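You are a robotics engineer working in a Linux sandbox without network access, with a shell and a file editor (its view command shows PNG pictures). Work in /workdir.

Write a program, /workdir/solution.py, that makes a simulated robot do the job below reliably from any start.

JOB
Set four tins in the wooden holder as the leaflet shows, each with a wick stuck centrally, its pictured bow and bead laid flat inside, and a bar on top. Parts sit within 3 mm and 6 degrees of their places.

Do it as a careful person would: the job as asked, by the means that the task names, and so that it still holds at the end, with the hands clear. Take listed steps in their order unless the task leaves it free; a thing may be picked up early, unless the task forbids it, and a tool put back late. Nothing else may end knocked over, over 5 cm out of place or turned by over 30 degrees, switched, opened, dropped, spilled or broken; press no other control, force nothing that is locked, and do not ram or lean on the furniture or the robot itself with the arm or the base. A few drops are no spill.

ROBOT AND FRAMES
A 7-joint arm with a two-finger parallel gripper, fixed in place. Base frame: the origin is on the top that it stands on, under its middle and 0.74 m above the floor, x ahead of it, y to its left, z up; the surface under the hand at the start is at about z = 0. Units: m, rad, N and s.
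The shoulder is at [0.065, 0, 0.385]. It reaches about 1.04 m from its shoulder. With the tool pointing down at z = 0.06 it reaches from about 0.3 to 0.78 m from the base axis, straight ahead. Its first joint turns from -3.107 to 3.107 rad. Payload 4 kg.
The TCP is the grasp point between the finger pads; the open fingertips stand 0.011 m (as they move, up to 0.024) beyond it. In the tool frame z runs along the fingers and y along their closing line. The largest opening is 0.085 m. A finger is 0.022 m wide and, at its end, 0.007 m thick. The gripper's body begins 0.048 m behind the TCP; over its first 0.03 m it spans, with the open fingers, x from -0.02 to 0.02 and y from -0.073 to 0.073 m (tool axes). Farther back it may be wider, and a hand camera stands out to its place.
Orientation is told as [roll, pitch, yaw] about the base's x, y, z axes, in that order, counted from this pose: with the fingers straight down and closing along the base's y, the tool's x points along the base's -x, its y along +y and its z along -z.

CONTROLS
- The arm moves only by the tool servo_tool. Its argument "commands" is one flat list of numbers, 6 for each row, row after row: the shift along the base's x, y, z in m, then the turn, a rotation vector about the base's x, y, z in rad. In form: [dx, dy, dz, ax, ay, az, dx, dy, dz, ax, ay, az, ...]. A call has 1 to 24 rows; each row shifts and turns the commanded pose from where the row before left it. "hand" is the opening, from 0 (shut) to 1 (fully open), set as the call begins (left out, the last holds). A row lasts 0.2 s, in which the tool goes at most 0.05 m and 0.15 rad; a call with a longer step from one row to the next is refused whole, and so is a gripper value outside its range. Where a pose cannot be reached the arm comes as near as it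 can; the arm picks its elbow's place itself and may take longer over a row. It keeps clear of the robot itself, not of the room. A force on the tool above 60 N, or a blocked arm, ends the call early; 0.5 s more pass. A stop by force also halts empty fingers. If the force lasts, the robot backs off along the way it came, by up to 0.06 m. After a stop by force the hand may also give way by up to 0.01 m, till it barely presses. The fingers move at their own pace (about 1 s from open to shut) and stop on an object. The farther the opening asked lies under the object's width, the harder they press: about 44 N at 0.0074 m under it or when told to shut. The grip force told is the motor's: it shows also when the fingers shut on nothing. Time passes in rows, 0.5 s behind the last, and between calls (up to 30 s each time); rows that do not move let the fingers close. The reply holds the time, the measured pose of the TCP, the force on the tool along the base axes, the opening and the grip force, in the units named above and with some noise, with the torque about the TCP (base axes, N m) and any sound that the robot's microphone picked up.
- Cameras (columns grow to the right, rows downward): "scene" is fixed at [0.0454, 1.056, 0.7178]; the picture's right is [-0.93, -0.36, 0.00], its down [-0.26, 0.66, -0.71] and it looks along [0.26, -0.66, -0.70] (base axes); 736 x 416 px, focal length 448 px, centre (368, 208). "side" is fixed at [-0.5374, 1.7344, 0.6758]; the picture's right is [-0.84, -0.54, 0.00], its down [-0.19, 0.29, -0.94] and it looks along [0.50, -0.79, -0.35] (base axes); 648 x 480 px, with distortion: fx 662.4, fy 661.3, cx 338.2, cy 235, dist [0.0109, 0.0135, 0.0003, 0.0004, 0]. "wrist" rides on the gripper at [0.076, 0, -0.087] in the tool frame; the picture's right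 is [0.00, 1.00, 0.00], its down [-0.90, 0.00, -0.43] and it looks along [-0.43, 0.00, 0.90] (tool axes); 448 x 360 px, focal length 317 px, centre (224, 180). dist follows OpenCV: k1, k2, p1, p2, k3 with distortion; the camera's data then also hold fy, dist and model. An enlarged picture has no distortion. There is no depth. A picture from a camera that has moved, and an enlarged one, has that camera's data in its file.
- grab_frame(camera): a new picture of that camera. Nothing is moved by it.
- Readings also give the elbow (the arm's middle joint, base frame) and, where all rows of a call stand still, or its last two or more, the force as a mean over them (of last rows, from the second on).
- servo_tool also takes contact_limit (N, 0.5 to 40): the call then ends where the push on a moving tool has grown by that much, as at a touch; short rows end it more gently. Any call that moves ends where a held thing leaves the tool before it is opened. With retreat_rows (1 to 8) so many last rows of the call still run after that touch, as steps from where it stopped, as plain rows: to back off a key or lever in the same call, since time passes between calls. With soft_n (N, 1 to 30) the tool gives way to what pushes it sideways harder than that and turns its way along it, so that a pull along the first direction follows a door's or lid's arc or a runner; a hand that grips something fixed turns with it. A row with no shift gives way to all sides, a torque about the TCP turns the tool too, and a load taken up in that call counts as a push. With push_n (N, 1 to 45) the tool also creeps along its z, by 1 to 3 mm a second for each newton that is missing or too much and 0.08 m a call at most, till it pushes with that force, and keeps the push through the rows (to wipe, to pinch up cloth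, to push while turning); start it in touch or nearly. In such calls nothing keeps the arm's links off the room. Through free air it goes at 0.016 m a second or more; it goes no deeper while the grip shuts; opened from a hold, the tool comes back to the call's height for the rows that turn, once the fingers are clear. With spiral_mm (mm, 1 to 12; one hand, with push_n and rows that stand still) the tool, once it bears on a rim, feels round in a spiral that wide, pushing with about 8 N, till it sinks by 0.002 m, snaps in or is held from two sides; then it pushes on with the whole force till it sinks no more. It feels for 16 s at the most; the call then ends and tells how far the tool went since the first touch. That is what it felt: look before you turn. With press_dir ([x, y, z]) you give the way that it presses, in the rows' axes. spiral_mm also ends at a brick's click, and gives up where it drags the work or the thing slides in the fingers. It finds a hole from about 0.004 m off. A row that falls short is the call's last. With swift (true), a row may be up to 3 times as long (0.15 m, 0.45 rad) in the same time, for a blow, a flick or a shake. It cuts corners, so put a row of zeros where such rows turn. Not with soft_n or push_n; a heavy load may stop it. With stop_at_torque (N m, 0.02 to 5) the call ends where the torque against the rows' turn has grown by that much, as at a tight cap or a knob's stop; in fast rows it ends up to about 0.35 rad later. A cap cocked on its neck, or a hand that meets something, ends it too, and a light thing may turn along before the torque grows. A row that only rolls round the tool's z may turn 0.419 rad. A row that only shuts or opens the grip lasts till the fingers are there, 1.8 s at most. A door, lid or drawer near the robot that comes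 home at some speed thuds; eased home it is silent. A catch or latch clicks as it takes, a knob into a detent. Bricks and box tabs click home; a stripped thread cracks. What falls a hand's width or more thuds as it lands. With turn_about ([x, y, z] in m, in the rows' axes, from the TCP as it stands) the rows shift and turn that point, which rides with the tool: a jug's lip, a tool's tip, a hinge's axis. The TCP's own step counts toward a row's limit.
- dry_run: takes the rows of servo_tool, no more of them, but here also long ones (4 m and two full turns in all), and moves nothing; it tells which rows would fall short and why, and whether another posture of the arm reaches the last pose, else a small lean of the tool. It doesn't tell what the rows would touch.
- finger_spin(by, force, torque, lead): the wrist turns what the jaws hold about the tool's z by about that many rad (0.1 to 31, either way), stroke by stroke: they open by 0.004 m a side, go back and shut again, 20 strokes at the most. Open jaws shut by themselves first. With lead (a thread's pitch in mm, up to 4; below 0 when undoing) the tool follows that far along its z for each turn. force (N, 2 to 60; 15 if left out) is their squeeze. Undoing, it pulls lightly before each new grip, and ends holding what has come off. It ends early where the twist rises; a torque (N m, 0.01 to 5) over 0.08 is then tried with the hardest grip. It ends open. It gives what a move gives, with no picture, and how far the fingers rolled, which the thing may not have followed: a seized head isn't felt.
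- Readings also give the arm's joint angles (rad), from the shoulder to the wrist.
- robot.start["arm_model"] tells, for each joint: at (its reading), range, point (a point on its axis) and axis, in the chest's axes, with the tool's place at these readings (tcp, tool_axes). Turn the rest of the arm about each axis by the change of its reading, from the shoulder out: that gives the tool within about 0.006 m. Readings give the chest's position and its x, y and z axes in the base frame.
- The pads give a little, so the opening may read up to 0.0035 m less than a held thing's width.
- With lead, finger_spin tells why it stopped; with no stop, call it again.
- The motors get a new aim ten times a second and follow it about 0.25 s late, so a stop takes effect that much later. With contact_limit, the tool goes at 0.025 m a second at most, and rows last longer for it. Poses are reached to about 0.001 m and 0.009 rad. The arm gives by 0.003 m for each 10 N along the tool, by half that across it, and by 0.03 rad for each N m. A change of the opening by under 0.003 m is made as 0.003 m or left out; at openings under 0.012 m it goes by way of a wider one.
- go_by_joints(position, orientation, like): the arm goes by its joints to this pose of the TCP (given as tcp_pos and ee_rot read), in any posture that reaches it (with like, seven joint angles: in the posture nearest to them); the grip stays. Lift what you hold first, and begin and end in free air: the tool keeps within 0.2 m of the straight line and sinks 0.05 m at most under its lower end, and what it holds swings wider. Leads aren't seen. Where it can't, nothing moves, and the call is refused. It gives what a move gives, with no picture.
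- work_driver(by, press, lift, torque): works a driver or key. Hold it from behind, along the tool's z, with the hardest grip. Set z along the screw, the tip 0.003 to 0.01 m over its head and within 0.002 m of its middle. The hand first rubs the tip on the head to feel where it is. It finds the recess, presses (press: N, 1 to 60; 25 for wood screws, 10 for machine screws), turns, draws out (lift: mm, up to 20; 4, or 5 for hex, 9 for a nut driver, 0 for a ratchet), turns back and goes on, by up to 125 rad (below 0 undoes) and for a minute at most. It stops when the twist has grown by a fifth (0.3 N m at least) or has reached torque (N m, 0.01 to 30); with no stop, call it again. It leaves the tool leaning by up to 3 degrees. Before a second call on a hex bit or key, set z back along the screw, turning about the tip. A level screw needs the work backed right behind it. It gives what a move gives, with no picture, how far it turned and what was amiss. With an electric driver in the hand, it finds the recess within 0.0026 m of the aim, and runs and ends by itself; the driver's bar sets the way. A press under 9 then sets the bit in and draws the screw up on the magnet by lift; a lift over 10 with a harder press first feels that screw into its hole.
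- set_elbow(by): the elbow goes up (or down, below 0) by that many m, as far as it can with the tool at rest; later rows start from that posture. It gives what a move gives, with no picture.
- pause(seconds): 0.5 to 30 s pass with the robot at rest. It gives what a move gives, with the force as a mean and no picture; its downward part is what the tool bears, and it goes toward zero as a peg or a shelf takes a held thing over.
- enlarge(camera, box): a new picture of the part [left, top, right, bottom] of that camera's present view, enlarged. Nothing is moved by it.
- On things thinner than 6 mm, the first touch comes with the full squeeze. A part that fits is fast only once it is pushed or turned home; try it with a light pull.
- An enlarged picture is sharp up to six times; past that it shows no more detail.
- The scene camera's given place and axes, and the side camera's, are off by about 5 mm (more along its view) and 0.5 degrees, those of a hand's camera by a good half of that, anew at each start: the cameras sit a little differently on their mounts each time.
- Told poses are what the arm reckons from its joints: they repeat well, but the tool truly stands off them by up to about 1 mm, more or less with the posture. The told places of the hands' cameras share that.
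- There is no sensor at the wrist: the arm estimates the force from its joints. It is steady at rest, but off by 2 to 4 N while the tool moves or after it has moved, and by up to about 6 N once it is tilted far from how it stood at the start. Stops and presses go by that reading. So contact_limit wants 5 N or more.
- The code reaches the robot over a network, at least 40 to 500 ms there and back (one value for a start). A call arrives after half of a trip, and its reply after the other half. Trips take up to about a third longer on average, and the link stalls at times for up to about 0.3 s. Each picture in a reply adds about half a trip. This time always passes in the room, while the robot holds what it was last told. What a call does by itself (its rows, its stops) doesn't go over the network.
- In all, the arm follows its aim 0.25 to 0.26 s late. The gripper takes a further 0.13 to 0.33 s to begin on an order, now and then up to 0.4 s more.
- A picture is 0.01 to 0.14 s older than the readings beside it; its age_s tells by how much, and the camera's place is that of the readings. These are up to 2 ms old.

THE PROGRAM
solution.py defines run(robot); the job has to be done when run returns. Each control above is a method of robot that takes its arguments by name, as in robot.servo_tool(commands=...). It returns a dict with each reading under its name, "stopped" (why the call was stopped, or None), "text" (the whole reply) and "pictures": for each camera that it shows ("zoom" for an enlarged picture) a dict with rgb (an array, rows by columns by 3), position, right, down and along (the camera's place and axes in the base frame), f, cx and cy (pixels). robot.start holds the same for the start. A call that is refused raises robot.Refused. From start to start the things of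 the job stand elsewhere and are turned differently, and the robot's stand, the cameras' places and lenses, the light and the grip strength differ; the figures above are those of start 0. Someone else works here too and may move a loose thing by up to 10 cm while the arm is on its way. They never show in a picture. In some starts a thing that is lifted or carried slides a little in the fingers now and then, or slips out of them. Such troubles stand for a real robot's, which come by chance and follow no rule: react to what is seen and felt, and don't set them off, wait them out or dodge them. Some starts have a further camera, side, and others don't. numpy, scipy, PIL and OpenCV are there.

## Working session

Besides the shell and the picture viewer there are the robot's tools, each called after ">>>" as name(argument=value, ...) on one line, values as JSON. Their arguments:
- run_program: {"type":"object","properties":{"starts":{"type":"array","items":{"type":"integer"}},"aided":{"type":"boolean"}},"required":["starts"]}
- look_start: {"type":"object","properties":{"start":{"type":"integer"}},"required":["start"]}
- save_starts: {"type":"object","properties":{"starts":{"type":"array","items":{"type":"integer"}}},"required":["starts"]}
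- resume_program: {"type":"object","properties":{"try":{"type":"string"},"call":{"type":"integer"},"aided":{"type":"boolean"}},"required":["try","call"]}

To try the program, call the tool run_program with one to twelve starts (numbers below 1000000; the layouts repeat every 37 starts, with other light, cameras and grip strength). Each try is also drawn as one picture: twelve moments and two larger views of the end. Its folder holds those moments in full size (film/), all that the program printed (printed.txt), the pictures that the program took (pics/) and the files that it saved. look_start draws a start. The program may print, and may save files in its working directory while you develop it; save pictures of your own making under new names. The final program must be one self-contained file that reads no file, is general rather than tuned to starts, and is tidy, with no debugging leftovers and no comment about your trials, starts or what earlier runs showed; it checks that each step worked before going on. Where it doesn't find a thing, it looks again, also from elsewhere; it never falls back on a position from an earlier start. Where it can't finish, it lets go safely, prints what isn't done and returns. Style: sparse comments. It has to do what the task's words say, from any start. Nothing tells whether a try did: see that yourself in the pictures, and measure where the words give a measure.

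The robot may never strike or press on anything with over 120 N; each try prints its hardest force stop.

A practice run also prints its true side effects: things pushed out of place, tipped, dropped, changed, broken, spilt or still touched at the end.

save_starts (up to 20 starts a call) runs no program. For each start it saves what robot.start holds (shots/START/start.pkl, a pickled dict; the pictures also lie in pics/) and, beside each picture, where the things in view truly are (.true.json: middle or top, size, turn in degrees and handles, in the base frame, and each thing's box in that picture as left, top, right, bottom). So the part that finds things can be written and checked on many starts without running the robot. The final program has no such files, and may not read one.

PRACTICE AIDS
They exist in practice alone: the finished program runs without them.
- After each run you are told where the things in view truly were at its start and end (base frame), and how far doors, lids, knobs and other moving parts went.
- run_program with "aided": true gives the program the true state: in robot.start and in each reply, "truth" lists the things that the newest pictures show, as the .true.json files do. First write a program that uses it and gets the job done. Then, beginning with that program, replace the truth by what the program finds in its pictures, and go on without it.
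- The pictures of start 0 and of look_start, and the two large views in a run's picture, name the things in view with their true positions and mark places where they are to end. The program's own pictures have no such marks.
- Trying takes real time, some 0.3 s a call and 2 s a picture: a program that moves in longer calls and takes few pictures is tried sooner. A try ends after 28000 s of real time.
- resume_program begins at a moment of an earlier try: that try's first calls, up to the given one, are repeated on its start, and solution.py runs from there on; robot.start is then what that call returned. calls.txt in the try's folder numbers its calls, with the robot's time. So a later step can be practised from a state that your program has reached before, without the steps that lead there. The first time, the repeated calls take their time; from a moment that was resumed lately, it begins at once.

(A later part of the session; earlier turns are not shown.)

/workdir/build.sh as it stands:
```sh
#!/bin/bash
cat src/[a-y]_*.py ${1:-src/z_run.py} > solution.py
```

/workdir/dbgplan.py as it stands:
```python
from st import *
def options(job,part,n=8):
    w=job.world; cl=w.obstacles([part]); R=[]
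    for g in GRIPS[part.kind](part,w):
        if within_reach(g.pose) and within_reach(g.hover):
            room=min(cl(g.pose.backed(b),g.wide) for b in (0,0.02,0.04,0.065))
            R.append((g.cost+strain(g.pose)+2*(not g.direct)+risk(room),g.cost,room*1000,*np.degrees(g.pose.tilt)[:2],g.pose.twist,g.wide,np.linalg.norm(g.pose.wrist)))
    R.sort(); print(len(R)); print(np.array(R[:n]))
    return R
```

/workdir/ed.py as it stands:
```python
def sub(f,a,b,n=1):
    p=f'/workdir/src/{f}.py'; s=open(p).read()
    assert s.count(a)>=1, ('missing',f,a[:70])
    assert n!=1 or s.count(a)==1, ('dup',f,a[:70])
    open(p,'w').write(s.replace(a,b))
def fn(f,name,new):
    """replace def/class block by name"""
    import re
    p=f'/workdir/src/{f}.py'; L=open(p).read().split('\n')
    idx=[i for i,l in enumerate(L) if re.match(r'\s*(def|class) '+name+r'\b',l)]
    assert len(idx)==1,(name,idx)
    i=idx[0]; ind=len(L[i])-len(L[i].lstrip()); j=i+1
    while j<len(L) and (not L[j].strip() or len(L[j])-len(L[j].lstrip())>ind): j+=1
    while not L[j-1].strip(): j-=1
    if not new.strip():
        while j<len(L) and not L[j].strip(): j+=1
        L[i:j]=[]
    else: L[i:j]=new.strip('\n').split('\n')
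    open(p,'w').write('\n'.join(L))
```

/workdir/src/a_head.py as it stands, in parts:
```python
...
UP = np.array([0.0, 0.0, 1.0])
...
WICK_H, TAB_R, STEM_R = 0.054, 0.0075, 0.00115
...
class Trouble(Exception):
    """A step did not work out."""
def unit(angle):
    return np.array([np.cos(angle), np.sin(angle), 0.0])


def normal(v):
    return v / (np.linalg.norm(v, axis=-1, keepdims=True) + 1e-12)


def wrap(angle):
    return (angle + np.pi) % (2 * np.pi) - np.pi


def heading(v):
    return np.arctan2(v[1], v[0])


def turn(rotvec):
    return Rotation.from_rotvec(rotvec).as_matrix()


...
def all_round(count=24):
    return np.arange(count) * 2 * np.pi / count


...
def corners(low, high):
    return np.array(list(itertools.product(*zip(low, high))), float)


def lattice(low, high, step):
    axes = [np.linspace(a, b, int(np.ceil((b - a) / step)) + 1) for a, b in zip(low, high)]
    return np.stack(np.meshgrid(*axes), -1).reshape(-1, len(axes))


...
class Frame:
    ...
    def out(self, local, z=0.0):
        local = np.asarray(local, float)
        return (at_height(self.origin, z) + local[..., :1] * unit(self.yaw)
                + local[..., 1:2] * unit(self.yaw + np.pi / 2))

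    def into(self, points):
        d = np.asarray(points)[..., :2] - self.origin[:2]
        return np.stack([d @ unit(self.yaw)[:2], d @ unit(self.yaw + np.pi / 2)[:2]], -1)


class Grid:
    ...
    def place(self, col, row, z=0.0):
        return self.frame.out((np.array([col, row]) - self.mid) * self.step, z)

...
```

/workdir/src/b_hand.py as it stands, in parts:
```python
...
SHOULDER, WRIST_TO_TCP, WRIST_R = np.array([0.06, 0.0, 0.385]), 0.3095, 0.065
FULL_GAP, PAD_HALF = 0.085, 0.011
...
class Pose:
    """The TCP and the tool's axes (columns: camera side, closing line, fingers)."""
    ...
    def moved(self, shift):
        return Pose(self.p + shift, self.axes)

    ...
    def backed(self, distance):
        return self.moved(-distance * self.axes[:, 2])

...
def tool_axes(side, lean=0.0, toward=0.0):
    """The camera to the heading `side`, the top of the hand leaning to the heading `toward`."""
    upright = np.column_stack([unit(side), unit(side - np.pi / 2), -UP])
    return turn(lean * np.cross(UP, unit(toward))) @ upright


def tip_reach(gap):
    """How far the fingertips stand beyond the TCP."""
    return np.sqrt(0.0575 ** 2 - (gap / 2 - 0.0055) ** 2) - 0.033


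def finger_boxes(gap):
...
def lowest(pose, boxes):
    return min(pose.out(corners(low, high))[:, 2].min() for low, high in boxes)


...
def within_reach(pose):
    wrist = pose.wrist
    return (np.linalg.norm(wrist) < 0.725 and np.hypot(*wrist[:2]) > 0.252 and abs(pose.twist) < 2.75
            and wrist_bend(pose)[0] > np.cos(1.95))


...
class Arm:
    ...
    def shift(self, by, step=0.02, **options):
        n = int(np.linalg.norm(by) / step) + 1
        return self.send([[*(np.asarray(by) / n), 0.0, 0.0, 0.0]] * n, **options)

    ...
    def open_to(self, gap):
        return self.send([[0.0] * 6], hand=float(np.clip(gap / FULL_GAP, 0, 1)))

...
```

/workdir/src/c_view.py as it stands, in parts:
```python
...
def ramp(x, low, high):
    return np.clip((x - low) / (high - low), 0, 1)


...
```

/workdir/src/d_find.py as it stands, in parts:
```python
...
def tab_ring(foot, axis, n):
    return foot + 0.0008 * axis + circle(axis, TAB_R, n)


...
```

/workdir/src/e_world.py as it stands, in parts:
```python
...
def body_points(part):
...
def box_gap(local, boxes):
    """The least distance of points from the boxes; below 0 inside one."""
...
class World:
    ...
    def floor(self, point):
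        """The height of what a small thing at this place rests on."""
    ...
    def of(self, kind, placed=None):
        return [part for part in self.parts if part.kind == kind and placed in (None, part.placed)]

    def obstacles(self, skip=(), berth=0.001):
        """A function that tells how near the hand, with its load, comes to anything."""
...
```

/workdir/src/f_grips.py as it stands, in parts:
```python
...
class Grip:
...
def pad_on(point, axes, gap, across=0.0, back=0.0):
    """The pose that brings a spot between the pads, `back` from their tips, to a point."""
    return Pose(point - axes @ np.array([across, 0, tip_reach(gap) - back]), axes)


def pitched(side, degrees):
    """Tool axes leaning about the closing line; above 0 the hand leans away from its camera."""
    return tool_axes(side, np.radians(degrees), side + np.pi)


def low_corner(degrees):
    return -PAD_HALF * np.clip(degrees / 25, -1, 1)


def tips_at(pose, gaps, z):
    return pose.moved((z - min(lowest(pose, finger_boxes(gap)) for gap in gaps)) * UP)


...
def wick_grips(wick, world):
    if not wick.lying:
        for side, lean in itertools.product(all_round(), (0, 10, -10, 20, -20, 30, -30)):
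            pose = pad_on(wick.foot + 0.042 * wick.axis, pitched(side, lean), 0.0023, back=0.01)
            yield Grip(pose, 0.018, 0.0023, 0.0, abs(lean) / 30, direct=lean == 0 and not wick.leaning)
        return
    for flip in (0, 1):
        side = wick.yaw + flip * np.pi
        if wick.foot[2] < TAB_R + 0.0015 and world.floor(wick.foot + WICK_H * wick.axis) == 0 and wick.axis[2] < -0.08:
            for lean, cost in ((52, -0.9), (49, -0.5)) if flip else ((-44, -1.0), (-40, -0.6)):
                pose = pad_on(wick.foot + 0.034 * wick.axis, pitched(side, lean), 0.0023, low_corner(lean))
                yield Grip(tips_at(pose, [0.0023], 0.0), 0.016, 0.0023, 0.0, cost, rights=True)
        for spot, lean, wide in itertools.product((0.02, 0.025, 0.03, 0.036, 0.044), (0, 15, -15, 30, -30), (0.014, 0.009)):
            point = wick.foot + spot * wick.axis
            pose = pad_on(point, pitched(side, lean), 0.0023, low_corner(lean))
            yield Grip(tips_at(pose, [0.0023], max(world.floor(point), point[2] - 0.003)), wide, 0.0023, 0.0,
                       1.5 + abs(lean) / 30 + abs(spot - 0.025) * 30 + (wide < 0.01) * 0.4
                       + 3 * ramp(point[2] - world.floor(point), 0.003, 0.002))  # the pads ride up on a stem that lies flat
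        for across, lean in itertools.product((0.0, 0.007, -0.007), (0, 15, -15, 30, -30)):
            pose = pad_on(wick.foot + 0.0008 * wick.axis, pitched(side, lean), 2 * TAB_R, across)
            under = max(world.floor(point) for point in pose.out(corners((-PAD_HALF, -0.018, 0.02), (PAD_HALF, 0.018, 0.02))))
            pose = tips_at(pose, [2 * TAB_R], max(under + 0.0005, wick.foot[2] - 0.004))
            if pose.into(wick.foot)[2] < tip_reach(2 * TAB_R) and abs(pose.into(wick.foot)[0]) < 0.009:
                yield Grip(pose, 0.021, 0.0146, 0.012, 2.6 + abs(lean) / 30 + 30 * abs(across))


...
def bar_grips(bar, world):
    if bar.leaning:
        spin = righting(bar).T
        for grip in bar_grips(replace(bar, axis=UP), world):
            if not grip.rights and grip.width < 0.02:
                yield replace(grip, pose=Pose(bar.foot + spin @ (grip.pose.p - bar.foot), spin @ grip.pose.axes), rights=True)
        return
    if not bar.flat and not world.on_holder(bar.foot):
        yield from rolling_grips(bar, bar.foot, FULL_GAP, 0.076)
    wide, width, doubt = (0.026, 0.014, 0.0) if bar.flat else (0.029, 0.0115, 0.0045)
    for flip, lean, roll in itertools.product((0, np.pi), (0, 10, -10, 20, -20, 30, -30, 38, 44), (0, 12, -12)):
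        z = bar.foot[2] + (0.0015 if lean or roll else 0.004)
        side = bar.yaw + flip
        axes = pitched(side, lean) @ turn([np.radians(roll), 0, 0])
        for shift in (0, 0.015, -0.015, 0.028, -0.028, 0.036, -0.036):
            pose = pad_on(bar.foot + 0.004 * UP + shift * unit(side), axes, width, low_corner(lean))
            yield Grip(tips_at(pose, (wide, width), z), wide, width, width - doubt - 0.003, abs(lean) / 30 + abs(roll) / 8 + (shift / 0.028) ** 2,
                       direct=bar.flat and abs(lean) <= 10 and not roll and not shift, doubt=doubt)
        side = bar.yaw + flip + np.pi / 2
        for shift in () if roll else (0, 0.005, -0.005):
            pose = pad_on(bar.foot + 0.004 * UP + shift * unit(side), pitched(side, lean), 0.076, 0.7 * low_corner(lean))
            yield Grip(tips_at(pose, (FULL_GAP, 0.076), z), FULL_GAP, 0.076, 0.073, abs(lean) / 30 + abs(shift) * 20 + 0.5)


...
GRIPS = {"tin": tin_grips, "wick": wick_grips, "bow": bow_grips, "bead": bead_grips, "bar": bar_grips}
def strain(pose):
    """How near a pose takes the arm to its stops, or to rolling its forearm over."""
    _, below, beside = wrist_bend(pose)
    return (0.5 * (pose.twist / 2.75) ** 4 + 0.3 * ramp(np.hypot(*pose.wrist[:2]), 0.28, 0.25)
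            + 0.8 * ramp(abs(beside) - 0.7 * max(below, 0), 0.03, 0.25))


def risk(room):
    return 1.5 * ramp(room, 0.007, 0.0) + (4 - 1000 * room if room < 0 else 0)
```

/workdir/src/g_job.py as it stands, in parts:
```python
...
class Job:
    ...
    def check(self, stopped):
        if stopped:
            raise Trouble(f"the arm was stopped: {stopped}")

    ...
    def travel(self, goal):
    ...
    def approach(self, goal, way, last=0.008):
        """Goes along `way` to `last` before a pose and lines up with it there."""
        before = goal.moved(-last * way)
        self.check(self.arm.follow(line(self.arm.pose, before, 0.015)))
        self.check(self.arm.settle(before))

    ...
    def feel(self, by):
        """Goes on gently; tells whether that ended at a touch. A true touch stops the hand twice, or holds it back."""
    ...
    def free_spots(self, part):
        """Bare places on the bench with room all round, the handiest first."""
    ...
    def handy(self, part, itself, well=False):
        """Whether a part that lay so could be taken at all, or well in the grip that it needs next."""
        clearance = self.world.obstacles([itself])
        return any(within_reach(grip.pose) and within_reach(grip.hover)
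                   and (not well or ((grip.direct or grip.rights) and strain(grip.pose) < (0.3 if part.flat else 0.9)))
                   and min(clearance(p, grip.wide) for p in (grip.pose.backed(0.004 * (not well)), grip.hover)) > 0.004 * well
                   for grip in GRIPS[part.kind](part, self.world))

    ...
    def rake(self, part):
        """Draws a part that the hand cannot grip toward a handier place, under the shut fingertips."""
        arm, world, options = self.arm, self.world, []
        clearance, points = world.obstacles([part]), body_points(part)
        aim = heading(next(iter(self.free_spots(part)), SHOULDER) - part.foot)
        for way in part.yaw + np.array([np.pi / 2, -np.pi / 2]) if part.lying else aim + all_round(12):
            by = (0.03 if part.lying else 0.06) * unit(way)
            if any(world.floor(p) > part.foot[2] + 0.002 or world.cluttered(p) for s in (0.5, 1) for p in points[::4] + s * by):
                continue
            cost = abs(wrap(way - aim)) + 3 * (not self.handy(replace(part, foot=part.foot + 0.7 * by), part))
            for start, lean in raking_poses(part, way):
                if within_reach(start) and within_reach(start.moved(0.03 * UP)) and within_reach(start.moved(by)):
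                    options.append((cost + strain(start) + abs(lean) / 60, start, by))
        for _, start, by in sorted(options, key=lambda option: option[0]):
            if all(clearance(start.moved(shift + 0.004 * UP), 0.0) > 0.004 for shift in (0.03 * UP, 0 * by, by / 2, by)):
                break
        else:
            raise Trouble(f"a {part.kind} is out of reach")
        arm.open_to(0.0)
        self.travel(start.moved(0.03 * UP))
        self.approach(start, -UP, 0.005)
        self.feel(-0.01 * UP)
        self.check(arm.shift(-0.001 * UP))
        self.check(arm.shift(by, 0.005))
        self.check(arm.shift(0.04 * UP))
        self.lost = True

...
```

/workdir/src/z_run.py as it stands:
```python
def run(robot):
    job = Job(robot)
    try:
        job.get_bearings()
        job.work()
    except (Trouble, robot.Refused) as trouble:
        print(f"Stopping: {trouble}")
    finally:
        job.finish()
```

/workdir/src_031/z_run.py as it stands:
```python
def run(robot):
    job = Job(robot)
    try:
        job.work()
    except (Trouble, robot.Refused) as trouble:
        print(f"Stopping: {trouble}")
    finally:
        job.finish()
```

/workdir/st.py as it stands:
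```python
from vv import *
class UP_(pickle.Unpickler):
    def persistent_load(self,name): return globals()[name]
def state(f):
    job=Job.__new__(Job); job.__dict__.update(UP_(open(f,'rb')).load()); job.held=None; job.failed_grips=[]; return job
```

```bash
cd /workdir && sed -n '1,30p;437,655p' src/d_find.py
```

```text
# ---------------------------------------------------------------- finding the parts

@dataclass(eq=False)
class Part:
    kind: str
    foot: np.ndarray  # the middle of its underside
    yaw: float = 0.0  # along a bar; from a bow's tails to its knot
    axis: np.ndarray = field(default_factory=UP.copy)  # from a wick's tab to its tip
    tone: np.ndarray = None
    score: float = 0.0
    placed: bool = False
    flat: bool = True  # whether a bow, a bead or a bar is known to be right side up

    @property
    def frame(self):
        return Frame(self.foot, self.yaw)

    @property
    def middle(self):
        return self.foot + self.axis * {"tin": TIN_H, "wick": WICK_H, "bar": BAR_H, "bow": BOW_H, "bead": 2 * BEAD_MID}[self.kind] / 2

    @property
    def lying(self):
        return self.axis[2] < 0.7

    @property
    def leaning(self):
        return self.axis[2] < np.cos(0.06)


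    return replace(tin, foot=at_height(x, tin.foot[2]))


def fit_bar(views, bar):
    """Fits the edges of a bar's top and its hole."""
    def model(x, view):
        frame, top = Frame(x, x[2]), bar.foot[2] + BAR_H - 0.0008
        sides = frame.out(list(itertools.product(np.linspace(-0.034, 0.034, 16), (-BAR_HALF[1], BAR_HALF[1]))), top)
        ends = frame.out(list(itertools.product((-BAR_HALF[0], BAR_HALF[0]), (-0.004, 0, 0.004))), top)
        return [(sides, np.tile(unit(x[2]), (len(sides), 1)), EDGE), (*loop(frame.out([0, 0], top) + ring(0.0032, 0, 20)), EDGE),
                (ends, np.tile(unit(x[2] + np.pi / 2), (len(ends), 1)), EDGE)]

    x, shares = fit_outline(views, model, [*bar.foot[:2], bar.yaw], np.array([0.01, 0.01, 0.2]), (0.0035, 0.002, 0.001))
    return replace(bar, foot=at_height(x, bar.foot[2]), yaw=x[2], score=min(shares[:2]))


def bar_edges():
    """Points on a bar's edges, from its middle, each with its tangent, its two faces and whether it marks the face."""
    (a, b), c, x, y, z = BAR_HALF, BAR_H / 2, *np.eye(3)
    rows = []
    for s, t in itertools.product((1, -1), repeat=2):
        for spot in np.linspace(0.003, 0.035, 8):
            under = c if spot > 0.031 else c - 0.003
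            rows += [((s * spot, t * b, c - 0.0005), x, t * y, z, 0), ((s * spot, t * b, -under), x, t * y, -z, spot > 0.031)]
        rows += [((s * a, side, t * c), y, s * x, t * z, 0) for side in (-0.003, 0.003)]
        rows += [((s * a, t * b, height), z, s * x, t * y, 0) for height in (-0.003, 0.002)]
        rows += [((s * 0.0315, t * side, -c), y, -z, -z, 1) for side in (0.0015, 0.004)]
    for radius, height, face in ((0.0032, c, z), (0.0055, 0.003 - c, -z)):
        rows += [(point, tangent, face, face, 1) for point, tangent in zip(*loop(ring(radius, height, 16)))]
    return [np.array(column) for column in zip(*rows)]


def fit_loose_bar(views, bar):
    """Fits a bar that may lie on any side, and may lean on something."""
    points, tangents, *faces, marks = bar_edges()
    fits = []
    for quarter, aside in itertools.product(range(4), (0, 0.0035, -0.0035)):
        def spin(x):
            return Rotation.from_euler("xyz", [x[5], x[4], x[3]]).as_matrix().T

        def model(x, view):
            sight = normal(view.position - bar.middle) @ spin(start).T
            shown = np.maximum(faces[0] @ sight, faces[1] @ sight) > 0.5
            return [(x[:3] + points[k] @ spin(x), tangents[k] @ spin(x), EDGE) for k in (shown & (marks == 0), shown & (marks == 1))]

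        start = [*(bar.middle + aside * unit(bar.yaw + np.pi / 2)), bar.yaw, np.arcsin(bar.axis @ unit(bar.yaw)), quarter * np.pi / 2]
        x, shares = fit_outline(views, model, start, np.array([0.01, 0.01, 0.003, 0.2, 0.1, 0.1]), (0.004, 0.0025, 0.0015, 0.001))
        fits.append((shares[0] * (1 + shares[1]) / 2, x, spin(x)[0]))
    score, x, along = max(fits, key=lambda fit: fit[0])
    axis = normal(UP - along[2] * along)
    bar = replace(bar, foot=x[:3] - axis * BAR_H / 2, yaw=x[3], axis=axis, score=np.sqrt(score))
    return replace(bar, flat=abs(x[5]) < 0.25 and not bar.leaning)


# Ellipsoids: middle (x, y, z), half-lengths, and turn about z. A bow's x runs from its tails to its knot.
BOW_LOBES = np.array([[0.0012, 0, 0.004, 0.0029, 0.0024, 0.004, 0]] + [
    [x, side * y, z, a, b, c, side * twist] for side in (1, -1) for x, y, z, a, b, c, twist in (
        (0.0, 0.0064, 0.0037, 0.003, 0.0049, 0.0036, 0.23),
        (0.003, 0.0061, 0.0037, 0.0031, 0.0052, 0.0036, -0.42),
        (-0.0036, 0.0037, 0.0024, 0.0016, 0.0038, 0.0018, 0.85))])
BEAD_LOBES = np.array([[0, 0, BEAD_MID, BEAD_R - 0.0002, BEAD_R - 0.0002, BEAD_R - 0.0003, 0]])


def cover(lobes, place, eye, rays):
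    """How far each ray lies inside the shape, from 0 to 1."""
    frame, depth = Frame(place, place[3]), -np.ones(len(rays))
    for lobe in lobes:
        squash = turn(-UP * (frame.yaw + lobe[6])) / lobe[3:6, None]
        start, ways = squash @ (eye - frame.out(lobe[:2], place[2] + lobe[2])), rays @ squash.T
        miss = np.sqrt(np.maximum(start @ start - (ways @ start) ** 2 / (ways ** 2).sum(1), 0))
        depth = np.maximum(depth, (1 - miss) * lobe[3:6].mean())
    return 0.5 + 0.5 * np.tanh(depth / 0.0004)


def contour(lobes, part, view, hidden):
    """Points and tangents, from the part's foot, of its outline as a view shows it."""
    place, points, tangents = np.append(part.foot, part.yaw), [], []
    for k, lobe in enumerate(lobes):
        stretch, middle = turn(UP * (part.yaw + lobe[6])) * lobe[3:6], part.frame.out(lobe[:2], part.foot[2] + lobe[2])
        eye = np.linalg.solve(stretch, view.position - middle)
        rim, along = loop(middle + circle(eye / np.linalg.norm(eye), 1.0, 24 if len(lobes) > 1 else 60) @ stretch.T)
        shown = cover(np.delete(lobes, k, 0), place, view.position, rim - view.position) < 0.1
        shown &= view.sample(rim, hidden) < 0.01
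        points.append(rim[shown] - part.foot)
        tangents.append(along[shown])
    return np.vstack(points), np.vstack(tangents)


def coloured_like(part, tone, seen, palette):
    """How well each tone matches a bow's or a bead's, from 0 to 1; a black one stands out only by being dark."""
    vivid = np.linalg.norm((part.tone - palette.paper)[1:])
    alike = ramp(np.linalg.norm((tone - part.tone)[..., 1:], axis=-1) / max(vivid, 0.5), 0.55, 0.35)
    if vivid < 0.3:
        darkest, usual = np.percentile(tone[seen][:, 0], [3, 70])
        alike = alike * ramp((tone[..., 0] - darkest) / max(usual - darkest, 0.5), 0.55, 0.35) * (darkest < usual - 0.5)
    return np.maximum(alike, ndimage.binary_fill_holes(alike > 0.5) & (alike <= 0.5))


def spot_near(view, place, radius, part, palette):
    """A bow or a bead, moved to the largest patch of its colour round a place."""
    grid = Grid(Frame(place), radius + 0.002, 0.0005)
    points = grid.points(part.middle[2])
    within = (np.linalg.norm(grid.local, axis=-1) < radius) & view.sees(points)
    if not within.any():
        return part
    alike = coloured_like(part, view.sample(points, view.tone), within, palette) * within
    blobs, count = ndimage.label(ndimage.binary_opening(alike > 0.5, np.ones((5, 5))))
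    if not count:
        return part
    cells = np.argwhere(blobs == 1 + np.bincount(blobs.ravel())[1:].argmax())[:, ::-1]
    yaw = heading(np.linalg.eigh(np.cov(cells.T))[1][:, 0])
    return replace(part, foot=grid.place(*cells.mean(0), part.foot[2]), yaw=yaw)


def gaudy_area(view, place, palette):
    """How much of the floor of a tin is taken up by vivid or dark things."""
    grid = Grid(Frame(place), FLOOR_R, 0.0005)
    points = grid.points(place[2] + TIN_FLOOR + 0.005)
    found = (view.sample(points, palette.gaudy(view)) > 0.5) & view.sees(points) & (np.linalg.norm(grid.local, axis=-1) < FLOOR_R)
    return ndimage.binary_opening(found, np.ones((6, 6))).sum() * grid.step ** 2


class Silhouette:
    """Where pictures show the colour of a bow or a bead; wicks may stand before it."""

    def __init__(self, views, part, palette, wicks):
        self.z, self.sights, self.hidden, alike = part.foot[2], [], {}, [[]]
        points = Grid(Frame(part.foot), 0.018, 0.0005).points(part.middle[2])
        for view in views:
            self.hidden[view] = hidden = np.zeros(view.free.shape, bool)
            for wick in wicks:
                if apart(wick.foot, view.position) < apart(part.foot, view.position) or wick.lying:
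                    hidden |= view.outline(np.vstack([wick.foot + s * wick.axis + ring(0.002, 0, 8) for s in (0.004, WICK_H)]))
            seen = view.sees(points) & (view.sample(points, hidden) < 0.01)
            if seen.sum() >= 300:
                self.sights.append((view.position, (points - view.position)[seen]))
                alike.append(coloured_like(part, view.sample(points, view.tone), seen, palette)[seen])
        self.coloured = np.concatenate(alike)

    def shape(self, lobes, x):
        return np.concatenate([cover(lobes, np.array([x[0], x[1], self.z, x[2]]), *sight) for sight in self.sights])

    def fit(self, lobes, starts):
        return min((least_squares(lambda x: self.shape(lobes, x) - self.coloured, start, x_scale=[0.001, 0.001, 0.1], max_nfev=25)
                    for start in starts), key=lambda fit: fit.cost)


def lies_face_up(views, bow, palette, wicks):
    """On its back a bow holds its tails higher."""
    silhouette, raised = Silhouette(views, bow, palette, wicks), BOW_LOBES.copy()
    raised[[3, 6], 2] += 0.003
    up, down = (silhouette.fit(lobes, [[*bow.foot[:2], bow.yaw]]).cost for lobes in (BOW_LOBES, raised))
    return down > 1.05 * up


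def fit_trinket(views, part, palette, wicks=()):
    """Fits a bow or a bead, by its colour and, in close-ups, its outline."""
    lobes, silhouette = BOW_LOBES if part.kind == "bow" else BEAD_LOBES, Silhouette(views, part, palette, wicks)
    coloured, hidden, shape = silhouette.coloured, silhouette.hidden, partial(silhouette.shape, lobes)
    if not coloured.any():
        return replace(part, score=0.0)

    def by_outline(start):
        curves = {view: contour(lobes, replace(part, foot=at_height(start, part.foot[2]), yaw=start[2]), view, hidden[view])
                  for view in views}

        def model(x, view):
            spin = turn((x[2] - start[2]) * UP).T
            return [(at_height(x, part.foot[2]) + curves[view][0] @ spin, curves[view][1] @ spin, EDGE)]

        x, shares = fit_outline([view for view in views if len(curves[view][0]) > 8], model, start,
                                np.array([0.003, 0.003, 0.15 if part.kind == "bow" else 1e-4]), (0.0015, 0.001, 0.0007))
        return shares[0] * (shape(x) @ coloured) / max(shape(x).sum(), 1), x

    starts = [np.array([*part.foot[:2], part.yaw + a]) for a in ((0, np.pi) if part.kind == "bow" else (0,))]
    x = silhouette.fit(lobes, starts).x
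    if views[0].scale(part.foot) > 4000:
        score, x = max(by_outline(starts[0]), by_outline(x), key=lambda fit: fit[0])
    else:
        score = np.minimum(shape(x), coloured).sum() / np.maximum(shape(x), coloured).sum()
    return replace(part, foot=at_height(x, part.foot[2]), yaw=wrap(x[2]) if part.kind == "bow" else part.yaw, score=score)


def sees_through(view, bead):
    """Whether the grey floor shows through a bead's hole; a gleam is grey as well, but brighter."""
    grid = Grid(Frame(bead.foot), 0.005, 0.00025)
    rgb, radius = view.sample(grid.points(bead.middle[2])) + 10, np.linalg.norm(grid.local, axis=-1)
    body, middle = np.median(rgb[radius > 0.002], axis=0), rgb[radius < 0.0008]
    strong, weak = body.argmax(), body.argmin()
    dull = np.log(middle[:, strong] / middle[:, weak]) < 0.35 * np.log(body[strong] / body[weak])
    return (dull & (middle[:, strong] < 1.6 * body[strong])).sum() >= 3



def fit_bore(sights):
    """The direction of a bead's hole, from (view, middle) pairs; straight down if it stands on its head.

    The hole's wall shows through the glass as two straight edges, less so from the underside, whose mouth is sharp.
    """
    tilts = lattice((-1.6, -1.6, 0), (1.6, 1.6, 0), 0.04)
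    spins = Rotation.from_rotvec(tilts[np.linalg.norm(tilts, axis=1) < np.pi / 2]).as_matrix()
    axes, wall, mouth = spins[:, None, :, 2], 0.0, 0.0
    rim, round_rim = (curve @ spins.transpose(0, 2, 1) for curve in loop(ring(BORE_R + 0.0001, BEAD_MID - 0.0002, 20)))
    for view, middle in sights:
        scale, sight = view.scale(middle), normal(middle - view.position)
        tone = cv2.GaussianBlur(view.tone, (0, 0), 0.00012 * scale)
        slopes = (np.gradient(tone, axis=1) + 1j * np.gradient(tone, axis=0)) * 0.001 * scale
        grain = (slopes ** 2).sum(-1) / ((abs(slopes) ** 2).sum(-1) + 0.05 ** 2)

        def edginess(points, tangents):
            along = tangents @ view.axes[:2].T @ [1, 1j]
            seen = view.sample(middle + points, np.dstack([grain.real, grain.imag])) @ [1, 1j]
            return -(seen * (along ** 2 / (abs(along) + 1e-9)).conj()).real.mean(1)

        for side in (BORE_R, -BORE_R):
            wall = wall + edginess(side * normal(np.cross(axes, sight)) + np.linspace(-0.0052, 0.0052, 27)[:, None] * axes, axes)
        mouth = mouth + edginess(rim, normal(round_rim)) * (axes[:, 0] @ sight < -0.5)
    k = np.argmax(wall + mouth + 0.2 * (axes[:, 0, 2] > 0.998))
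    return -UP if axes[k, 0, 2] > 0.98 and wall[k] < 0.3 * mouth[k] else axes[k, 0]
```

```bash
cd /workdir && ls runs/095_start7/state_wick3* runs/095_start4/state_bar3* && python - <<'E'
from dbgplan import *
import glob
f=sorted(glob.glob('runs/095_start7/state_wick3_*.pkl'),key=lambda s:int(s.split('_')[-1][:-4]))[-1]
job=state(f); w=job.world
for p in w.of('wick',placed=False):
    print(p.foot,p.axis,np.degrees(p.yaw), w.floor(p.foot))
    options(job,p)
E
```

```text
runs/095_start4/state_bar3_1299.pkl
runs/095_start4/state_bar3_1410.pkl
runs/095_start4/state_bar3_1526.pkl
runs/095_start4/state_bar3_1645.pkl
runs/095_start4/state_bar3_1753.pkl
runs/095_start4/state_bar3_1859.pkl
runs/095_start4/state_bar3_1968.pkl
runs/095_start4/state_bar3_2077.pkl
runs/095_start4/state_bar3_2183.pkl
runs/095_start7/state_wick3_1103.pkl
runs/095_start7/state_wick3_1204.pkl
runs/095_start7/state_wick3_1310.pkl
runs/095_start7/state_wick3_491.pkl
runs/095_start7/state_wick3_594.pkl
runs/095_start7/state_wick3_695.pkl
runs/095_start7/state_wick3_800.pkl
runs/095_start7/state_wick3_902.pkl
runs/095_start7/state_wick3_999.pkl
[0.18 0.16 0.01] [ 0.   -1.    0.01] -89.8919151739821 0.0
12
[[ 22.36   3.31 -11.17 -15.    -0.03   0.46   0.02   0.27]
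 [ 22.43   5.9   -9.03 -30.    -0.06   0.39   0.01   0.33]
 [ 22.56   6.05  -9.01 -30.    -0.06   0.39   0.01   0.32]
 [ 22.58   6.05  -9.03 -30.    -0.06   0.38   0.01   0.33]
 [ 22.74   6.23  -9.01 -30.    -0.06   0.4    0.01   0.32]
 [ 22.81   3.31 -11.17 -15.    -0.03  -2.68   0.02   0.27]
 [ 22.91   5.5   -9.91 -30.    -0.06   0.39   0.01   0.33]
 [ 22.95   6.47  -8.98 -30.    -0.06   0.41   0.01   0.31]]
```

```bash
cd /workdir && python - <<'E'
from ed import *
sub('f_grips','''        for spot, lean, wide in itertools.product((0.02, 0.025, 0.03, 0.036, 0.044), (0, 15, -15, 30, -30), (0.014, 0.009)):
            point = wick.foot + spot * wick.axis
            pose = pad_on(point, pitched(side, lean), 0.0023, low_corner(lean))
            yield Grip(tips_at(pose, [0.0023], max(world.floor(point), point[2] - 0.003)), wide, 0.0023, 0.0,
                       1.5 + abs(lean) / 30 + abs(spot - 0.025) * 30 + (wide < 0.01) * 0.4
''','''        for spot, lean, (roll, wide) in itertools.product((0.016, 0.02, 0.025, 0.03, 0.036, 0.044), (0, 15, -15, 30, -30),
                                                          ((0, 0.014), (0, 0.009), (12, 0.009), (-12, 0.009), (20, 0.009), (-20, 0.009))):
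            point = wick.foot + spot * wick.axis
            pose = pad_on(point, pitched(side, lean, roll), 0.0023, low_corner(lean))
            yield Grip(tips_at(pose, [wide if roll else 0.0023], max(world.floor(point), point[2] - 0.003)), wide, 0.0023, 0.0,
                       1.5 + abs(lean) / 30 + abs(roll) / 8 + abs(spot - 0.025) * 30 + (wide < 0.01) * 0.4
''')
sub('f_grips','''def pitched(side, degrees):
    """Tool axes leaning about the closing line; above 0 the hand leans away from its camera."""
    return tool_axes(side, np.radians(degrees), side + np.pi)
''','''def pitched(side, degrees, roll=0):
    """Tool axes leaning about the closing line, above 0 away from the camera, and then sideways by `roll`."""
    return tool_axes(side, np.radians(degrees), side + np.pi) @ turn([np.radians(roll), 0, 0])
''')
sub('f_grips','''pitched(side, lean) @ turn([np.radians(roll), 0, 0])''','''pitched(side, lean, roll)''')
E
./build.sh; python - <<'E'
from dbgplan import *
import glob,time
f='runs/095_start7/state_wick3_1310.pkl'
job=state(f); w=job.world
for p in w.of('wick',placed=False):
    print(p.foot*1000,p.axis,np.degrees(p.yaw), w.floor(p.foot))
    t=time.time(); R=options(job,p); print(time.time()-t)
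    cl=w.obstacles([p])
    G=[g for g in GRIPS['wick'](p,w) if within_reach(g.pose) and within_reach(g.hover)]
    G.sort(key=lambda g:g.cost+strain(g.pose)+risk(min(cl(g.pose.backed(b),g.wide) for b in (0,0.02,0.04,0.065))))
    for g in G[:4]: print(g.pose.p*1000, g.pose.into(p.foot+0.025*p.axis)*1000, tip_reach(0.0023)*1000, lowest(g.pose,finger_boxes(0.0023))*1000)
E
```

```text
[178.66 161.38   6.83] [ 0.   -1.    0.01] -89.8919151739821 0.0
90
[[ 10.39   6.9    0.05 -14.8   12.11   0.69   0.01   0.29]
 [ 10.54   7.05   0.05 -14.8   12.11   0.71   0.01   0.29]
 [ 10.54   7.05   0.05 -14.8   12.11   0.68   0.01   0.3 ]
 [ 10.7    6.9    0.05 -14.8   12.11  -2.45   0.01   0.29]
 [ 10.76   7.4    0.67 -29.57  12.5    0.52   0.01   0.36]
 [ 10.85   7.05   0.05 -14.8   12.11  -2.44   0.01   0.29]
 [ 10.86   7.05   0.05 -14.8   12.11  -2.46   0.01   0.3 ]
 [ 10.91   7.55   0.67 -29.57  12.5    0.53   0.01   0.35]]
0.6604063510894775
[183.77 136.18  33.7 ] [ 7.13  0.41 26.26] 24.33522041468054 6.120241653176393
[183.78 131.18  33.7 ] [11.96  0.14 24.99] 24.33522041468054 6.120241653176393
[183.76 141.18  33.7 ] [ 2.3   0.68 27.52] 24.33522041468054 6.120241653176393
[183.77 136.18  33.7 ] [-7.13 -0.41 26.26] 24.33522041468054 6.120241653176387
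```

```bash
cd /workdir && python - <<'E'
from ed import *
fn('f_grips','wick_grips','''
def wick_grips(wick, world):
    if not wick.lying:
        for side, lean in itertools.product(all_round(), (0, 10, -10, 20, -20, 30, -30)):
            pose = pad_on(wick.foot + 0.042 * wick.axis, pitched(side, lean), 0.0023, back=0.01)
            yield Grip(pose, 0.018, 0.0023, 0.0, abs(lean) / 30, direct=lean == 0 and not wick.leaning)
        return
    if wick.foot[2] < TAB_R + 0.0015 and world.floor(wick.foot + WICK_H * wick.axis) == 0 and wick.axis[2] < -0.08:
        for flip, lean, cost in ((np.pi, 52, -0.9), (np.pi, 49, -0.5), (0, -44, -1.0), (0, -40, -0.6)):
            pose = pad_on(wick.foot + 0.034 * wick.axis, pitched(wick.yaw + flip, lean), 0.0023, low_corner(lean))
            yield Grip(tips_at(pose, [0.0023], 0.0), 0.016, 0.0023, 0.0, cost, rights=True)
    for flip, lean, roll in itertools.product((0, np.pi), (0, 15, -15, 30, -30), (0, 12, -12, 22, -22)):
        axes, cost = pitched(wick.yaw + flip, lean, roll), abs(lean) / 30 + abs(roll) / 10
        for spot, wide in itertools.product((0.02, 0.025, 0.03, 0.036, 0.044), (0.009,) if roll else (0.014, 0.009)):
            point = wick.foot + spot * wick.axis
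            free = point[2] - world.floor(point) - 0.013 * np.sin(np.radians(abs(roll)))
            pose = pad_on(point, axes, 0.0023, low_corner(lean), back=0.003 * bool(roll))
            if free > 0.001 or not roll:
                yield Grip(tips_at(pose, [wide if roll else 0.0023], point[2] - min(0.003, free) - (point[2] - world.floor(point) - free)),
                           wide, 0.0023, 0.0, 1.5 + cost + abs(spot - 0.025) * 30 + (wide < 0.01) * 0.4
                           + 3 * ramp(free, 0.003, 0.002))  # the pads ride up on a stem that lies flat
        for across in (0.0, 0.007, -0.007):
            pose = pad_on(wick.foot + 0.0008 * wick.axis, axes, 2 * TAB_R, across, back=0.004)
            under = max(world.floor(point) for point in pose.out(corners((-PAD_HALF, -0.018, 0.02), (PAD_HALF, 0.018, 0.02))))
            pose = pose.backed(max(0.0, under + 0.0005 - lowest(pose, finger_boxes(0.021))) / -axes[2, 2])
            if pose.into(wick.foot)[2] < tip_reach(2 * TAB_R):
                yield Grip(pose, 0.021, 0.0146, 0.012, 2.6 + cost + 30 * abs(across))
''')
E
./build.sh; python - <<'E'
from dbgplan import *
import glob,time
f='runs/095_start7/state_wick3_1310.pkl'
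job=state(f); w=job.world
for p in w.of('wick',placed=False):
    print(p.foot*1000,p.axis,np.degrees(p.yaw), w.floor(p.foot), w.card.origin*1000, np.degrees(w.card.yaw), w.card.into(p.foot)*1000)
    t=time.time(); R=options(job,p); print(time.time()-t)
    cl=w.obstacles([p])
    G=[g for g in GRIPS['wick'](p,w) if within_reach(g.pose) and within_reach(g.hover)]
    G.sort(key=lambda g:g.cost+strain(g.pose)+risk(min(cl(g.pose.backed(b),g.wide) for b in (0,0.02,0.04,0.065))))
    for g in G[:4]: print(g.pose.p*1000, g.pose.into(p.foot)*1000, tip_reach(g.width)*1000, lowest(g.pose,finger_boxes(g.width))*1000)
E
```

```text
[178.66 161.38   6.83] [ 0.   -1.    0.01] -89.8919151739821 0.0 [230.55 130.05   0.  ] -0.024793145662349282 [-51.9   31.31]
12
[[ 22.37   3.31 -11.17 -15.    -0.03   0.46   0.02   0.27]
 [ 22.43   5.9   -9.03 -30.    -0.06   0.39   0.01   0.33]
 [ 22.56   6.05  -9.01 -30.    -0.06   0.39   0.01   0.32]
 [ 22.58   6.05  -9.03 -30.    -0.06   0.38   0.01   0.33]
 [ 22.74   6.23  -9.01 -30.    -0.06   0.4    0.01   0.32]
 [ 22.82   3.31 -11.17 -15.    -0.03  -2.68   0.02   0.27]
 [ 22.91   5.5   -9.91 -30.    -0.06   0.39   0.01   0.33]
 [ 22.95   6.47  -8.98 -30.    -0.06   0.41   0.01   0.31]]
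0.16451311111450195
[178.66 160.1   32.1 ] [ 7.77 -0.   24.08] 24.47181918123003 5.616838252564729
[178.7  139.02  31.87] [31.89 -0.   10.51] 24.33522041468054 5.299999999999999
[178.71 134.02  31.87] [36.22  0.    8.01] 24.33522041468054 5.299999999999999
[178.7  144.02  31.87] [27.56  0.   13.01] 24.33522041468054 5.299999999999999
```

```bash
cd /workdir && python - <<'E'
from ed import *
fn('f_grips','wick_grips','''
def wick_grips(wick, world):
    if not wick.lying:
        for side, lean in itertools.product(all_round(), (0, 10, -10, 20, -20, 30, -30)):
            pose = pad_on(wick.foot + 0.042 * wick.axis, pitched(side, lean), 0.0023, back=0.01)
            yield Grip(pose, 0.018, 0.0023, 0.0, abs(lean) / 30, direct=lean == 0 and not wick.leaning)
        return
    if wick.foot[2] < TAB_R + 0.0015 and world.floor(wick.foot + WICK_H * wick.axis) == 0 and wick.axis[2] < -0.08:
        for flip, lean, cost in ((np.pi, 52, -0.9), (np.pi, 49, -0.5), (0, -44, -1.0), (0, -40, -0.6)):
            pose = pad_on(wick.foot + 0.034 * wick.axis, pitched(wick.yaw + flip, lean), 0.0023, low_corner(lean))
            yield Grip(tips_at(pose, [0.0023], 0.0), 0.016, 0.0023, 0.0, cost, rights=True)
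    for flip, lean, roll in itertools.product((0, np.pi), (0, 15, -15, 30, -30), (0, 12, -12)):
        axes, cost = pitched(wick.yaw + flip, lean, roll), abs(lean) / 30 + abs(roll) / 10
        for spot, wide in itertools.product((0.02, 0.025, 0.03, 0.036, 0.044), (0.009,) if roll else (0.014, 0.009)):
            point = wick.foot + spot * wick.axis
            floor = world.floor(point)
            free = point[2] - floor - 0.0025 * bool(roll)
            if free > 0.002 or not roll:
                pose = tips_at(pad_on(point, axes, 0.0023, low_corner(lean)), [wide if roll else 0.0023], floor + max(0.0, free - 0.003))
                yield Grip(pose, wide, 0.0023, 0.0, 1.5 + cost + abs(spot - 0.025) * 30 + (wide < 0.01) * 0.4
                           + 3 * ramp(free, 0.003, 0.002))  # the pads ride up on a stem that lies flat
        for across in (0.0, 0.007, -0.007):
            pose = pad_on(wick.foot + 0.0008 * wick.axis, axes, 2 * TAB_R, across, back=0.004)
            under = max(world.floor(point) for point in pose.out(corners((-PAD_HALF, -0.018, 0.02), (PAD_HALF, 0.018, 0.02))))
            pose = pose.backed(max(0.0, under + 0.0005 - lowest(pose, finger_boxes(0.021))) / -axes[2, 2])
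            if pose.into(wick.foot)[2] < tip_reach(2 * TAB_R):
                yield Grip(pose, 0.021, 0.0146, 0.012, 2.6 + cost + 30 * abs(across))
''')
fn('f_grips','raking_poses','''
def hooking_poses(part):
    """Poses with the lowest end of the shut fingers at the foot of a part, and their lean."""
    tips = lattice((-PAD_HALF, -0.0075, tip_reach(0.0)), (PAD_HALF, 0.0075, tip_reach(0.0)), 0.004)
    for side, (lean, toward) in itertools.product(all_round(12), [(0, 0), *itertools.product((18, 34, 50), all_round(8))]):
        axes = tool_axes(side, np.radians(lean), toward)
        ends = tips @ axes.T
        yield Pose(part.foot + 0.012 * part.lying * part.axis - ends[ends[:, 2] < ends[:, 2].min() + 0.004].mean(0), axes), lean
''')
fn('g_job','rake','''
    def raking_ways(self, part):
        """The free ways along which a part may be shoved, each with a cost that favours the handier ends."""
        world, aim = self.world, heading(next(iter(self.free_spots(part)), SHOULDER) - part.foot)
        points = tab_ring(part.foot, part.axis, 12) if part.kind == "wick" else body_points(part)
        others = np.vstack([world.fixtures, world.furniture] + [body_points(p) for p in world.parts if p is not part])
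        others = cKDTree(others[(others[:, 2] > world.floor(part.middle * (part.kind != "wick") + part.foot * (part.kind == "wick")) + 0.002) & (others[:, 2] < 0.03), :2])
        for way, far in itertools.product(aim + all_round(12), (0.06, 0.03)):
            rooms = [others.query((points + s * far * unit(way))[:, :2])[0].min() for s in np.linspace(0, 1, 7)]
            if min(rooms[1:]) > min(rooms[0] - 0.001, 0.006):
                yield abs(wrap(way - aim)) + 0.5 * (far < 0.05) + 3 * (not self.handy(replace(part, foot=part.foot + 0.7 * far * unit(way)), part)), far * unit(way)

    def raking_stroke(self, part):
        """Where the shut fingertips go down, behind a part or inside a tin, and how far they then travel."""
        world, points, fingers = self.world, body_points(part), finger_boxes(0.0)
        clearance, ways = world.obstacles([part]), list(self.raking_ways(part))
        poses = [(strain(pose) + lean / 50, pose) for pose, lean in hooking_poses(part) if within_reach(pose)]
        for _, by, pose in sorted(((a + b, by, pose) for a, by in ways for b, pose in poses), key=lambda option: option[0]):
            tip = pose.out([0, 0, tip_reach(0.0)])
            for back in np.outer(np.arange(0.0, 0.07, 0.003), normal(by)):
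                start = tips_at(pose.moved(-back), [0.0], max(world.floor(tip - back), world.floor(tip)) + 0.0015)
                if box_gap(start.into(points), fingers) > 0.003:
                    break
            stroke = by + normal(by) * (0.012 if part.kind == "tin" else 0.004)
            if all(within_reach(p) and clearance(p, 0.0) > 0.003
                   for p in (start.moved(shift + 0.003 * UP) for shift in (0 * UP, 0.03 * UP, stroke / 2, stroke))):
                return start, stroke
        raise Trouble(f"a {part.kind} is out of reach")

    def rake(self, part):
        """Shoves a part that the hand cannot grip toward a handier place."""
        arm, (start, stroke) = self.arm, self.raking_stroke(part)
        arm.open_to(0.0)
        self.travel(start.moved(0.03 * UP))
        self.approach(start, -UP, 0.014)
        self.lost = True
        if self.feel(start.p - arm.pose.p):
            self.check(arm.shift(0.0007 * UP))
        self.check(arm.shift(stroke, 0.005))
        self.check(arm.shift(-0.005 * normal(stroke)))
        self.check(arm.shift(0.04 * UP))
''')
E
./build.sh; python - <<'E'
from dbgplan import *
import glob,time
for f,kind in (('runs/095_start7/state_wick3_1310.pkl','wick'),('runs/095_start4/state_bar3_2183.pkl','bar')):
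    job=state(f); w=job.world
    for p in w.of(kind,placed=False):
        print(p.kind,p.foot*1000,p.axis,np.degrees(p.yaw), w.floor(p.foot), w.leaflet.into(p.foot)*1000, np.degrees(w.leaflet.yaw))
        t=time.time(); W=list(job.raking_ways(p)); print([(round(a,1),round(np.degrees(heading(b))),round(np.linalg.norm(b)*1000)) for a,b in W],time.time()-t)
        print(sum(within_reach(q) for q,_ in hooking_poses(p)))
        try:
            s,st=job.raking_stroke(p); print(s.p*1000,np.degrees(s.tilt),s.twist,st*1000,strain(s),time.time()-t)
        except Trouble as e: print(e,time.time()-t)
E
```

```text
wick [178.66 161.38   6.83] [ 0.   -1.    0.01] -89.8919151739821 0.0 [-264.9  -242.69] -0.024793145662349282
[(np.float64(4.5), -177, 30), (np.float64(2.1), 3, 60), (np.float64(2.6), 3, 30)] 0.13909196853637695
125
[166.1  151.72  33.89] [-12.73  12.73   0.  ] -0.90095368060887 [63.9   3.53  0.  ] 0.007605056175146935 0.3585374355316162
bar [538.66 729.71   0.  ] [-0.02 -0.04  1.  ] 60.31443139141568 0.0 [ 49.4  279.86] 1.5040207050577354
[(np.float64(3.5), -107, 30), (np.float64(3.5), -77, 60), (np.float64(4.0), -77, 30), (np.float64(4.0), -47, 60), (np.float64(4.5), -47, 30), (np.float64(4.6), -17, 60), (np.float64(5.1), -17, 30), (np.float64(5.1), 13, 60), (np.float64(5.6), 13, 30), (np.float64(5.6), 43, 60), (np.float64(6.1), 43, 30), (np.float64(3.1), 73, 60), (np.float64(3.6), 73, 30), (np.float64(2.6), 103, 60), (np.float64(3.1), 103, 30), (np.float64(2.1), 133, 60), (np.float64(2.6), 133, 30), (np.float64(1.6), 163, 60), (np.float64(2.1), 163, 30), (np.float64(1.0), -167, 60), (np.float64(1.5), -167, 30), (np.float64(4.0), -137, 30)] 2.5884571075439453
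32
[492.5  688.39  24.81] [ 35.36 -35.36   0.  ] 0.9941046975506822 [24.82 23.24  0.  ] 0.7621916771783053 8.592652320861816
```

```bash
cd /workdir && python - <<'E'
from ed import *
fn('f_grips','hooking_poses','''
def hooking_poses(part):
    """Poses with the lowest end of the shut fingers at the foot of a part, each with a cost."""
    tips = lattice((-PAD_HALF, -0.0075, tip_reach(0.0)), (PAD_HALF, 0.0075, tip_reach(0.0)), 0.004)
    for side, (lean, toward) in itertools.product(all_round(12), [(0, 0), *itertools.product((18, 34, 50), all_round(16))]):
        axes = tool_axes(side, np.radians(lean), toward)
        ends = tips @ axes.T
        for along in {"bar": (0.0, 0.025, -0.025), "wick": (0.012 * part.lying,)}.get(part.kind, (0.0,)):
            pose = Pose(part.foot + along * unit(part.yaw) - ends[ends[:, 2] < ends[:, 2].min() + 0.004].mean(0), axes)
            if within_reach(pose):
                yield strain(pose) + lean / 50 + 40 * abs(along), pose
''')
fn('g_job','raking_ways','''
    def raking_ways(self, part):
        """The free ways along which a part may be shoved, each with a cost that favours the handier ends."""
        world, aim = self.world, heading(next(iter(self.free_spots(part)), SHOULDER) - part.foot)
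        points = tab_ring(part.foot, part.axis, 12) if part.kind == "wick" else body_points(part)
        others = np.vstack([world.fixtures, world.furniture] + [body_points(p) for p in world.parts if p is not part])
        others = cKDTree(others[(others[:, 2] > world.floor(part.foot) + 0.002) & (others[:, 2] < 0.03), :2])
        for aside, far in itertools.product(wrap(all_round(12)), (0.06, 0.03)):
            by = far * unit(aim + aside)
            rooms = [others.query((points + share * by)[:, :2])[0].min() for share in np.linspace(0, 1, 7)]
            if min(rooms[1:]) > min(rooms[0] - 0.001, 0.006):
                cost = abs(aside) + 0.5 * (far < 0.05) + 3 * (not self.handy(replace(part, foot=part.foot + 0.7 * by), part))
                if cost < 4.7:
                    yield cost, by
''')
fn('g_job','raking_stroke','''
    def raking_stroke(self, part):
        """Where the shut fingertips go down, behind a part or inside a tin, and how far they then travel."""
        world, points, fingers = self.world, body_points(part), finger_boxes(0.0)
        clearance = world.obstacles([part])
        poses = [(cost, pose) for cost, pose in hooking_poses(part) if clearance(pose.moved(0.02 * UP), 0.0) > -0.01]
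        options = [(cost + extra, by, pose) for extra, by in self.raking_ways(part) for cost, pose in poses]
        for _, by, pose in sorted(options, key=lambda option: option[0])[:3000]:
            tip = pose.out([0, 0, tip_reach(0.0)])
            backs = np.outer(np.arange(0.0, 0.07, 0.003), normal(by))
            back = next((back for back in backs if box_gap(pose.into(points + back), fingers[:2] + fingers[3:5]) > 0.003), backs[-1])
            start = tips_at(pose.moved(-back), [0.0], max(world.floor(tip - back), world.floor(tip)) + 0.0015)
            stroke = by + normal(by) * (0.012 if part.kind == "tin" else 0.004)
            if all(within_reach(p) and clearance(p, 0.0) > 0.003
                   for p in (start.moved(shift + 0.003 * UP) for shift in (0 * UP, 0.03 * UP, stroke / 2, stroke))):
                return start, stroke
        raise Trouble(f"a {part.kind} is out of reach")
''')
E
./build.sh; python - <<'E'
from dbgplan import *
import glob,time
for f,kind in (('runs/095_start7/state_wick3_1310.pkl','wick'),('runs/095_start4/state_bar3_2183.pkl','bar')):
    job=state(f); w=job.world
    for p in w.of(kind,placed=False):
        t=time.time()
        try:
            s,st=job.raking_stroke(p); print(s.p*1000,np.degrees(s.tilt),s.twist,st*1000,strain(s),time.time()-t, (s.out([0,0,tip_reach(0)])-p.foot)*1000)
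        except Trouble as e: print(e,time.time()-t)
E
```

```text
[169.11 148.94  33.52] [-6.89 16.63  0.  ] -0.2306597262873682 [63.9   3.53  0.  ] 0.1795330487245001 0.5974583625793457 [-16.48 -15.31   3.64]
[499.29 724.96  26.55] [ 13.01 -31.41   0.  ] 0.9247453117059639 [ 23.24 -24.82   0.  ] 0.006393339717761307 4.593040704727173 [-26.84   0.44   6.46]
```

```bash
cd /workdir && python - <<'E'
from dbgplan import *
import glob,time
job=state('runs/095_start4/state_bar3_2183.pkl'); w=job.world
p=w.of('bar',placed=False)[0]
print(w.leaflet.origin*1000, w.wall, w.holder.origin*1000, w.holder.into(p.foot))
cl=w.obstacles([p]); R=[]
for c,q in hooking_poses(p):
    R.append((cl(q.moved(0.004*UP),0)*1000,c,np.degrees(np.linalg.norm(q.tilt)),np.degrees(heading(-q.axes[:,2])),np.degrees(q.twist),np.linalg.norm(q.wrist)*1000,(q.out([0,0,.024])-p.foot)@unit(p.yaw)*1000))
R.sort(reverse=True); print(len(R)); print(np.array(R[:25]))
F=w.furniture; m=(np.linalg.norm(F[:,:2]-p.foot[:2],axis=1)<0.13)&(F[:,2]<0.03); print(np.unique((F[m][:,:2]*100).round(),axis=0).T)
E
```

```text
[496.62 448.65   0.  ] 0.4116542403288893 [284.97 448.87   0.  ] [0.25 0.28]
187
[[   8.97    1.69   34.   -157.5    54.99  712.83  -21.  ]
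 [   7.71    2.8    50.   -157.5   -38.37  724.64   29.87]
 [   7.4     2.8    50.   -157.5    20.77  678.69  -18.56]
 [   7.4     1.8    50.   -157.5    21.1   702.69    6.44]
 [   7.11    2.81   50.   -157.5    51.61  722.73   27.35]
 [   7.11    1.81   50.   -157.5    51.31  698.67    2.35]
 [   7.07    2.82   50.   -157.5   -68.27  723.98   29.53]
 [   6.54    2.84   50.   -157.5    81.82  722.51   28.08]
 [   5.42    2.81   50.   -157.5    50.99  674.68  -22.65]
 [   5.42    3.02   50.   -157.5  -129.01  674.68  -22.65]
 [   5.4     1.68   34.   -157.5    24.98  714.3   -19.43]
 [   5.4     2.15   34.   -157.5  -155.02  714.3   -19.43]
 [   4.48    1.84   50.   -157.5    81.53  698.42    3.08]
 [   2.73    2.8    50.   -157.5    -9.05  678.05  -18.54]
 [   0.91    2.7    50.   -135.     58.4   626.66  -20.17]
 [   0.61    2.8    50.   -157.5   -38.98  676.53  -20.13]
 [   0.57    1.82   34.   -157.5   115.28  713.18  -20.08]
 [   0.45    2.82   50.   -157.5   -68.87  675.85  -20.47]
 [   0.05    2.02   50.   -157.5  -128.69  698.67    2.35]
 [  -0.87    1.88   50.   -157.5   -98.47  698.42    3.08]
 [  -1.      1.72   34.   -157.5    85.33  712.29  -20.96]
 [  -1.14    1.8    50.   -157.5    -8.73  702.07    6.46]
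 [  -1.53    2.84   50.   -157.5    81.22  674.39  -21.92]
 [  -1.53    2.88   50.   -157.5   -98.78  674.39  -21.92]
 [  -2.04    1.82   50.   -157.5   -68.56  699.88    4.53]]
[[49. 49. 49. 49. 49. 49. 50. 50. 50. 50. 50. 50. 51. 51. 51. 51. 51. 51.]
 [61. 62. 63. 64. 65. 66. 61. 62. 63. 64. 65. 66. 61. 62. 63. 64. 65. 66.]]
```

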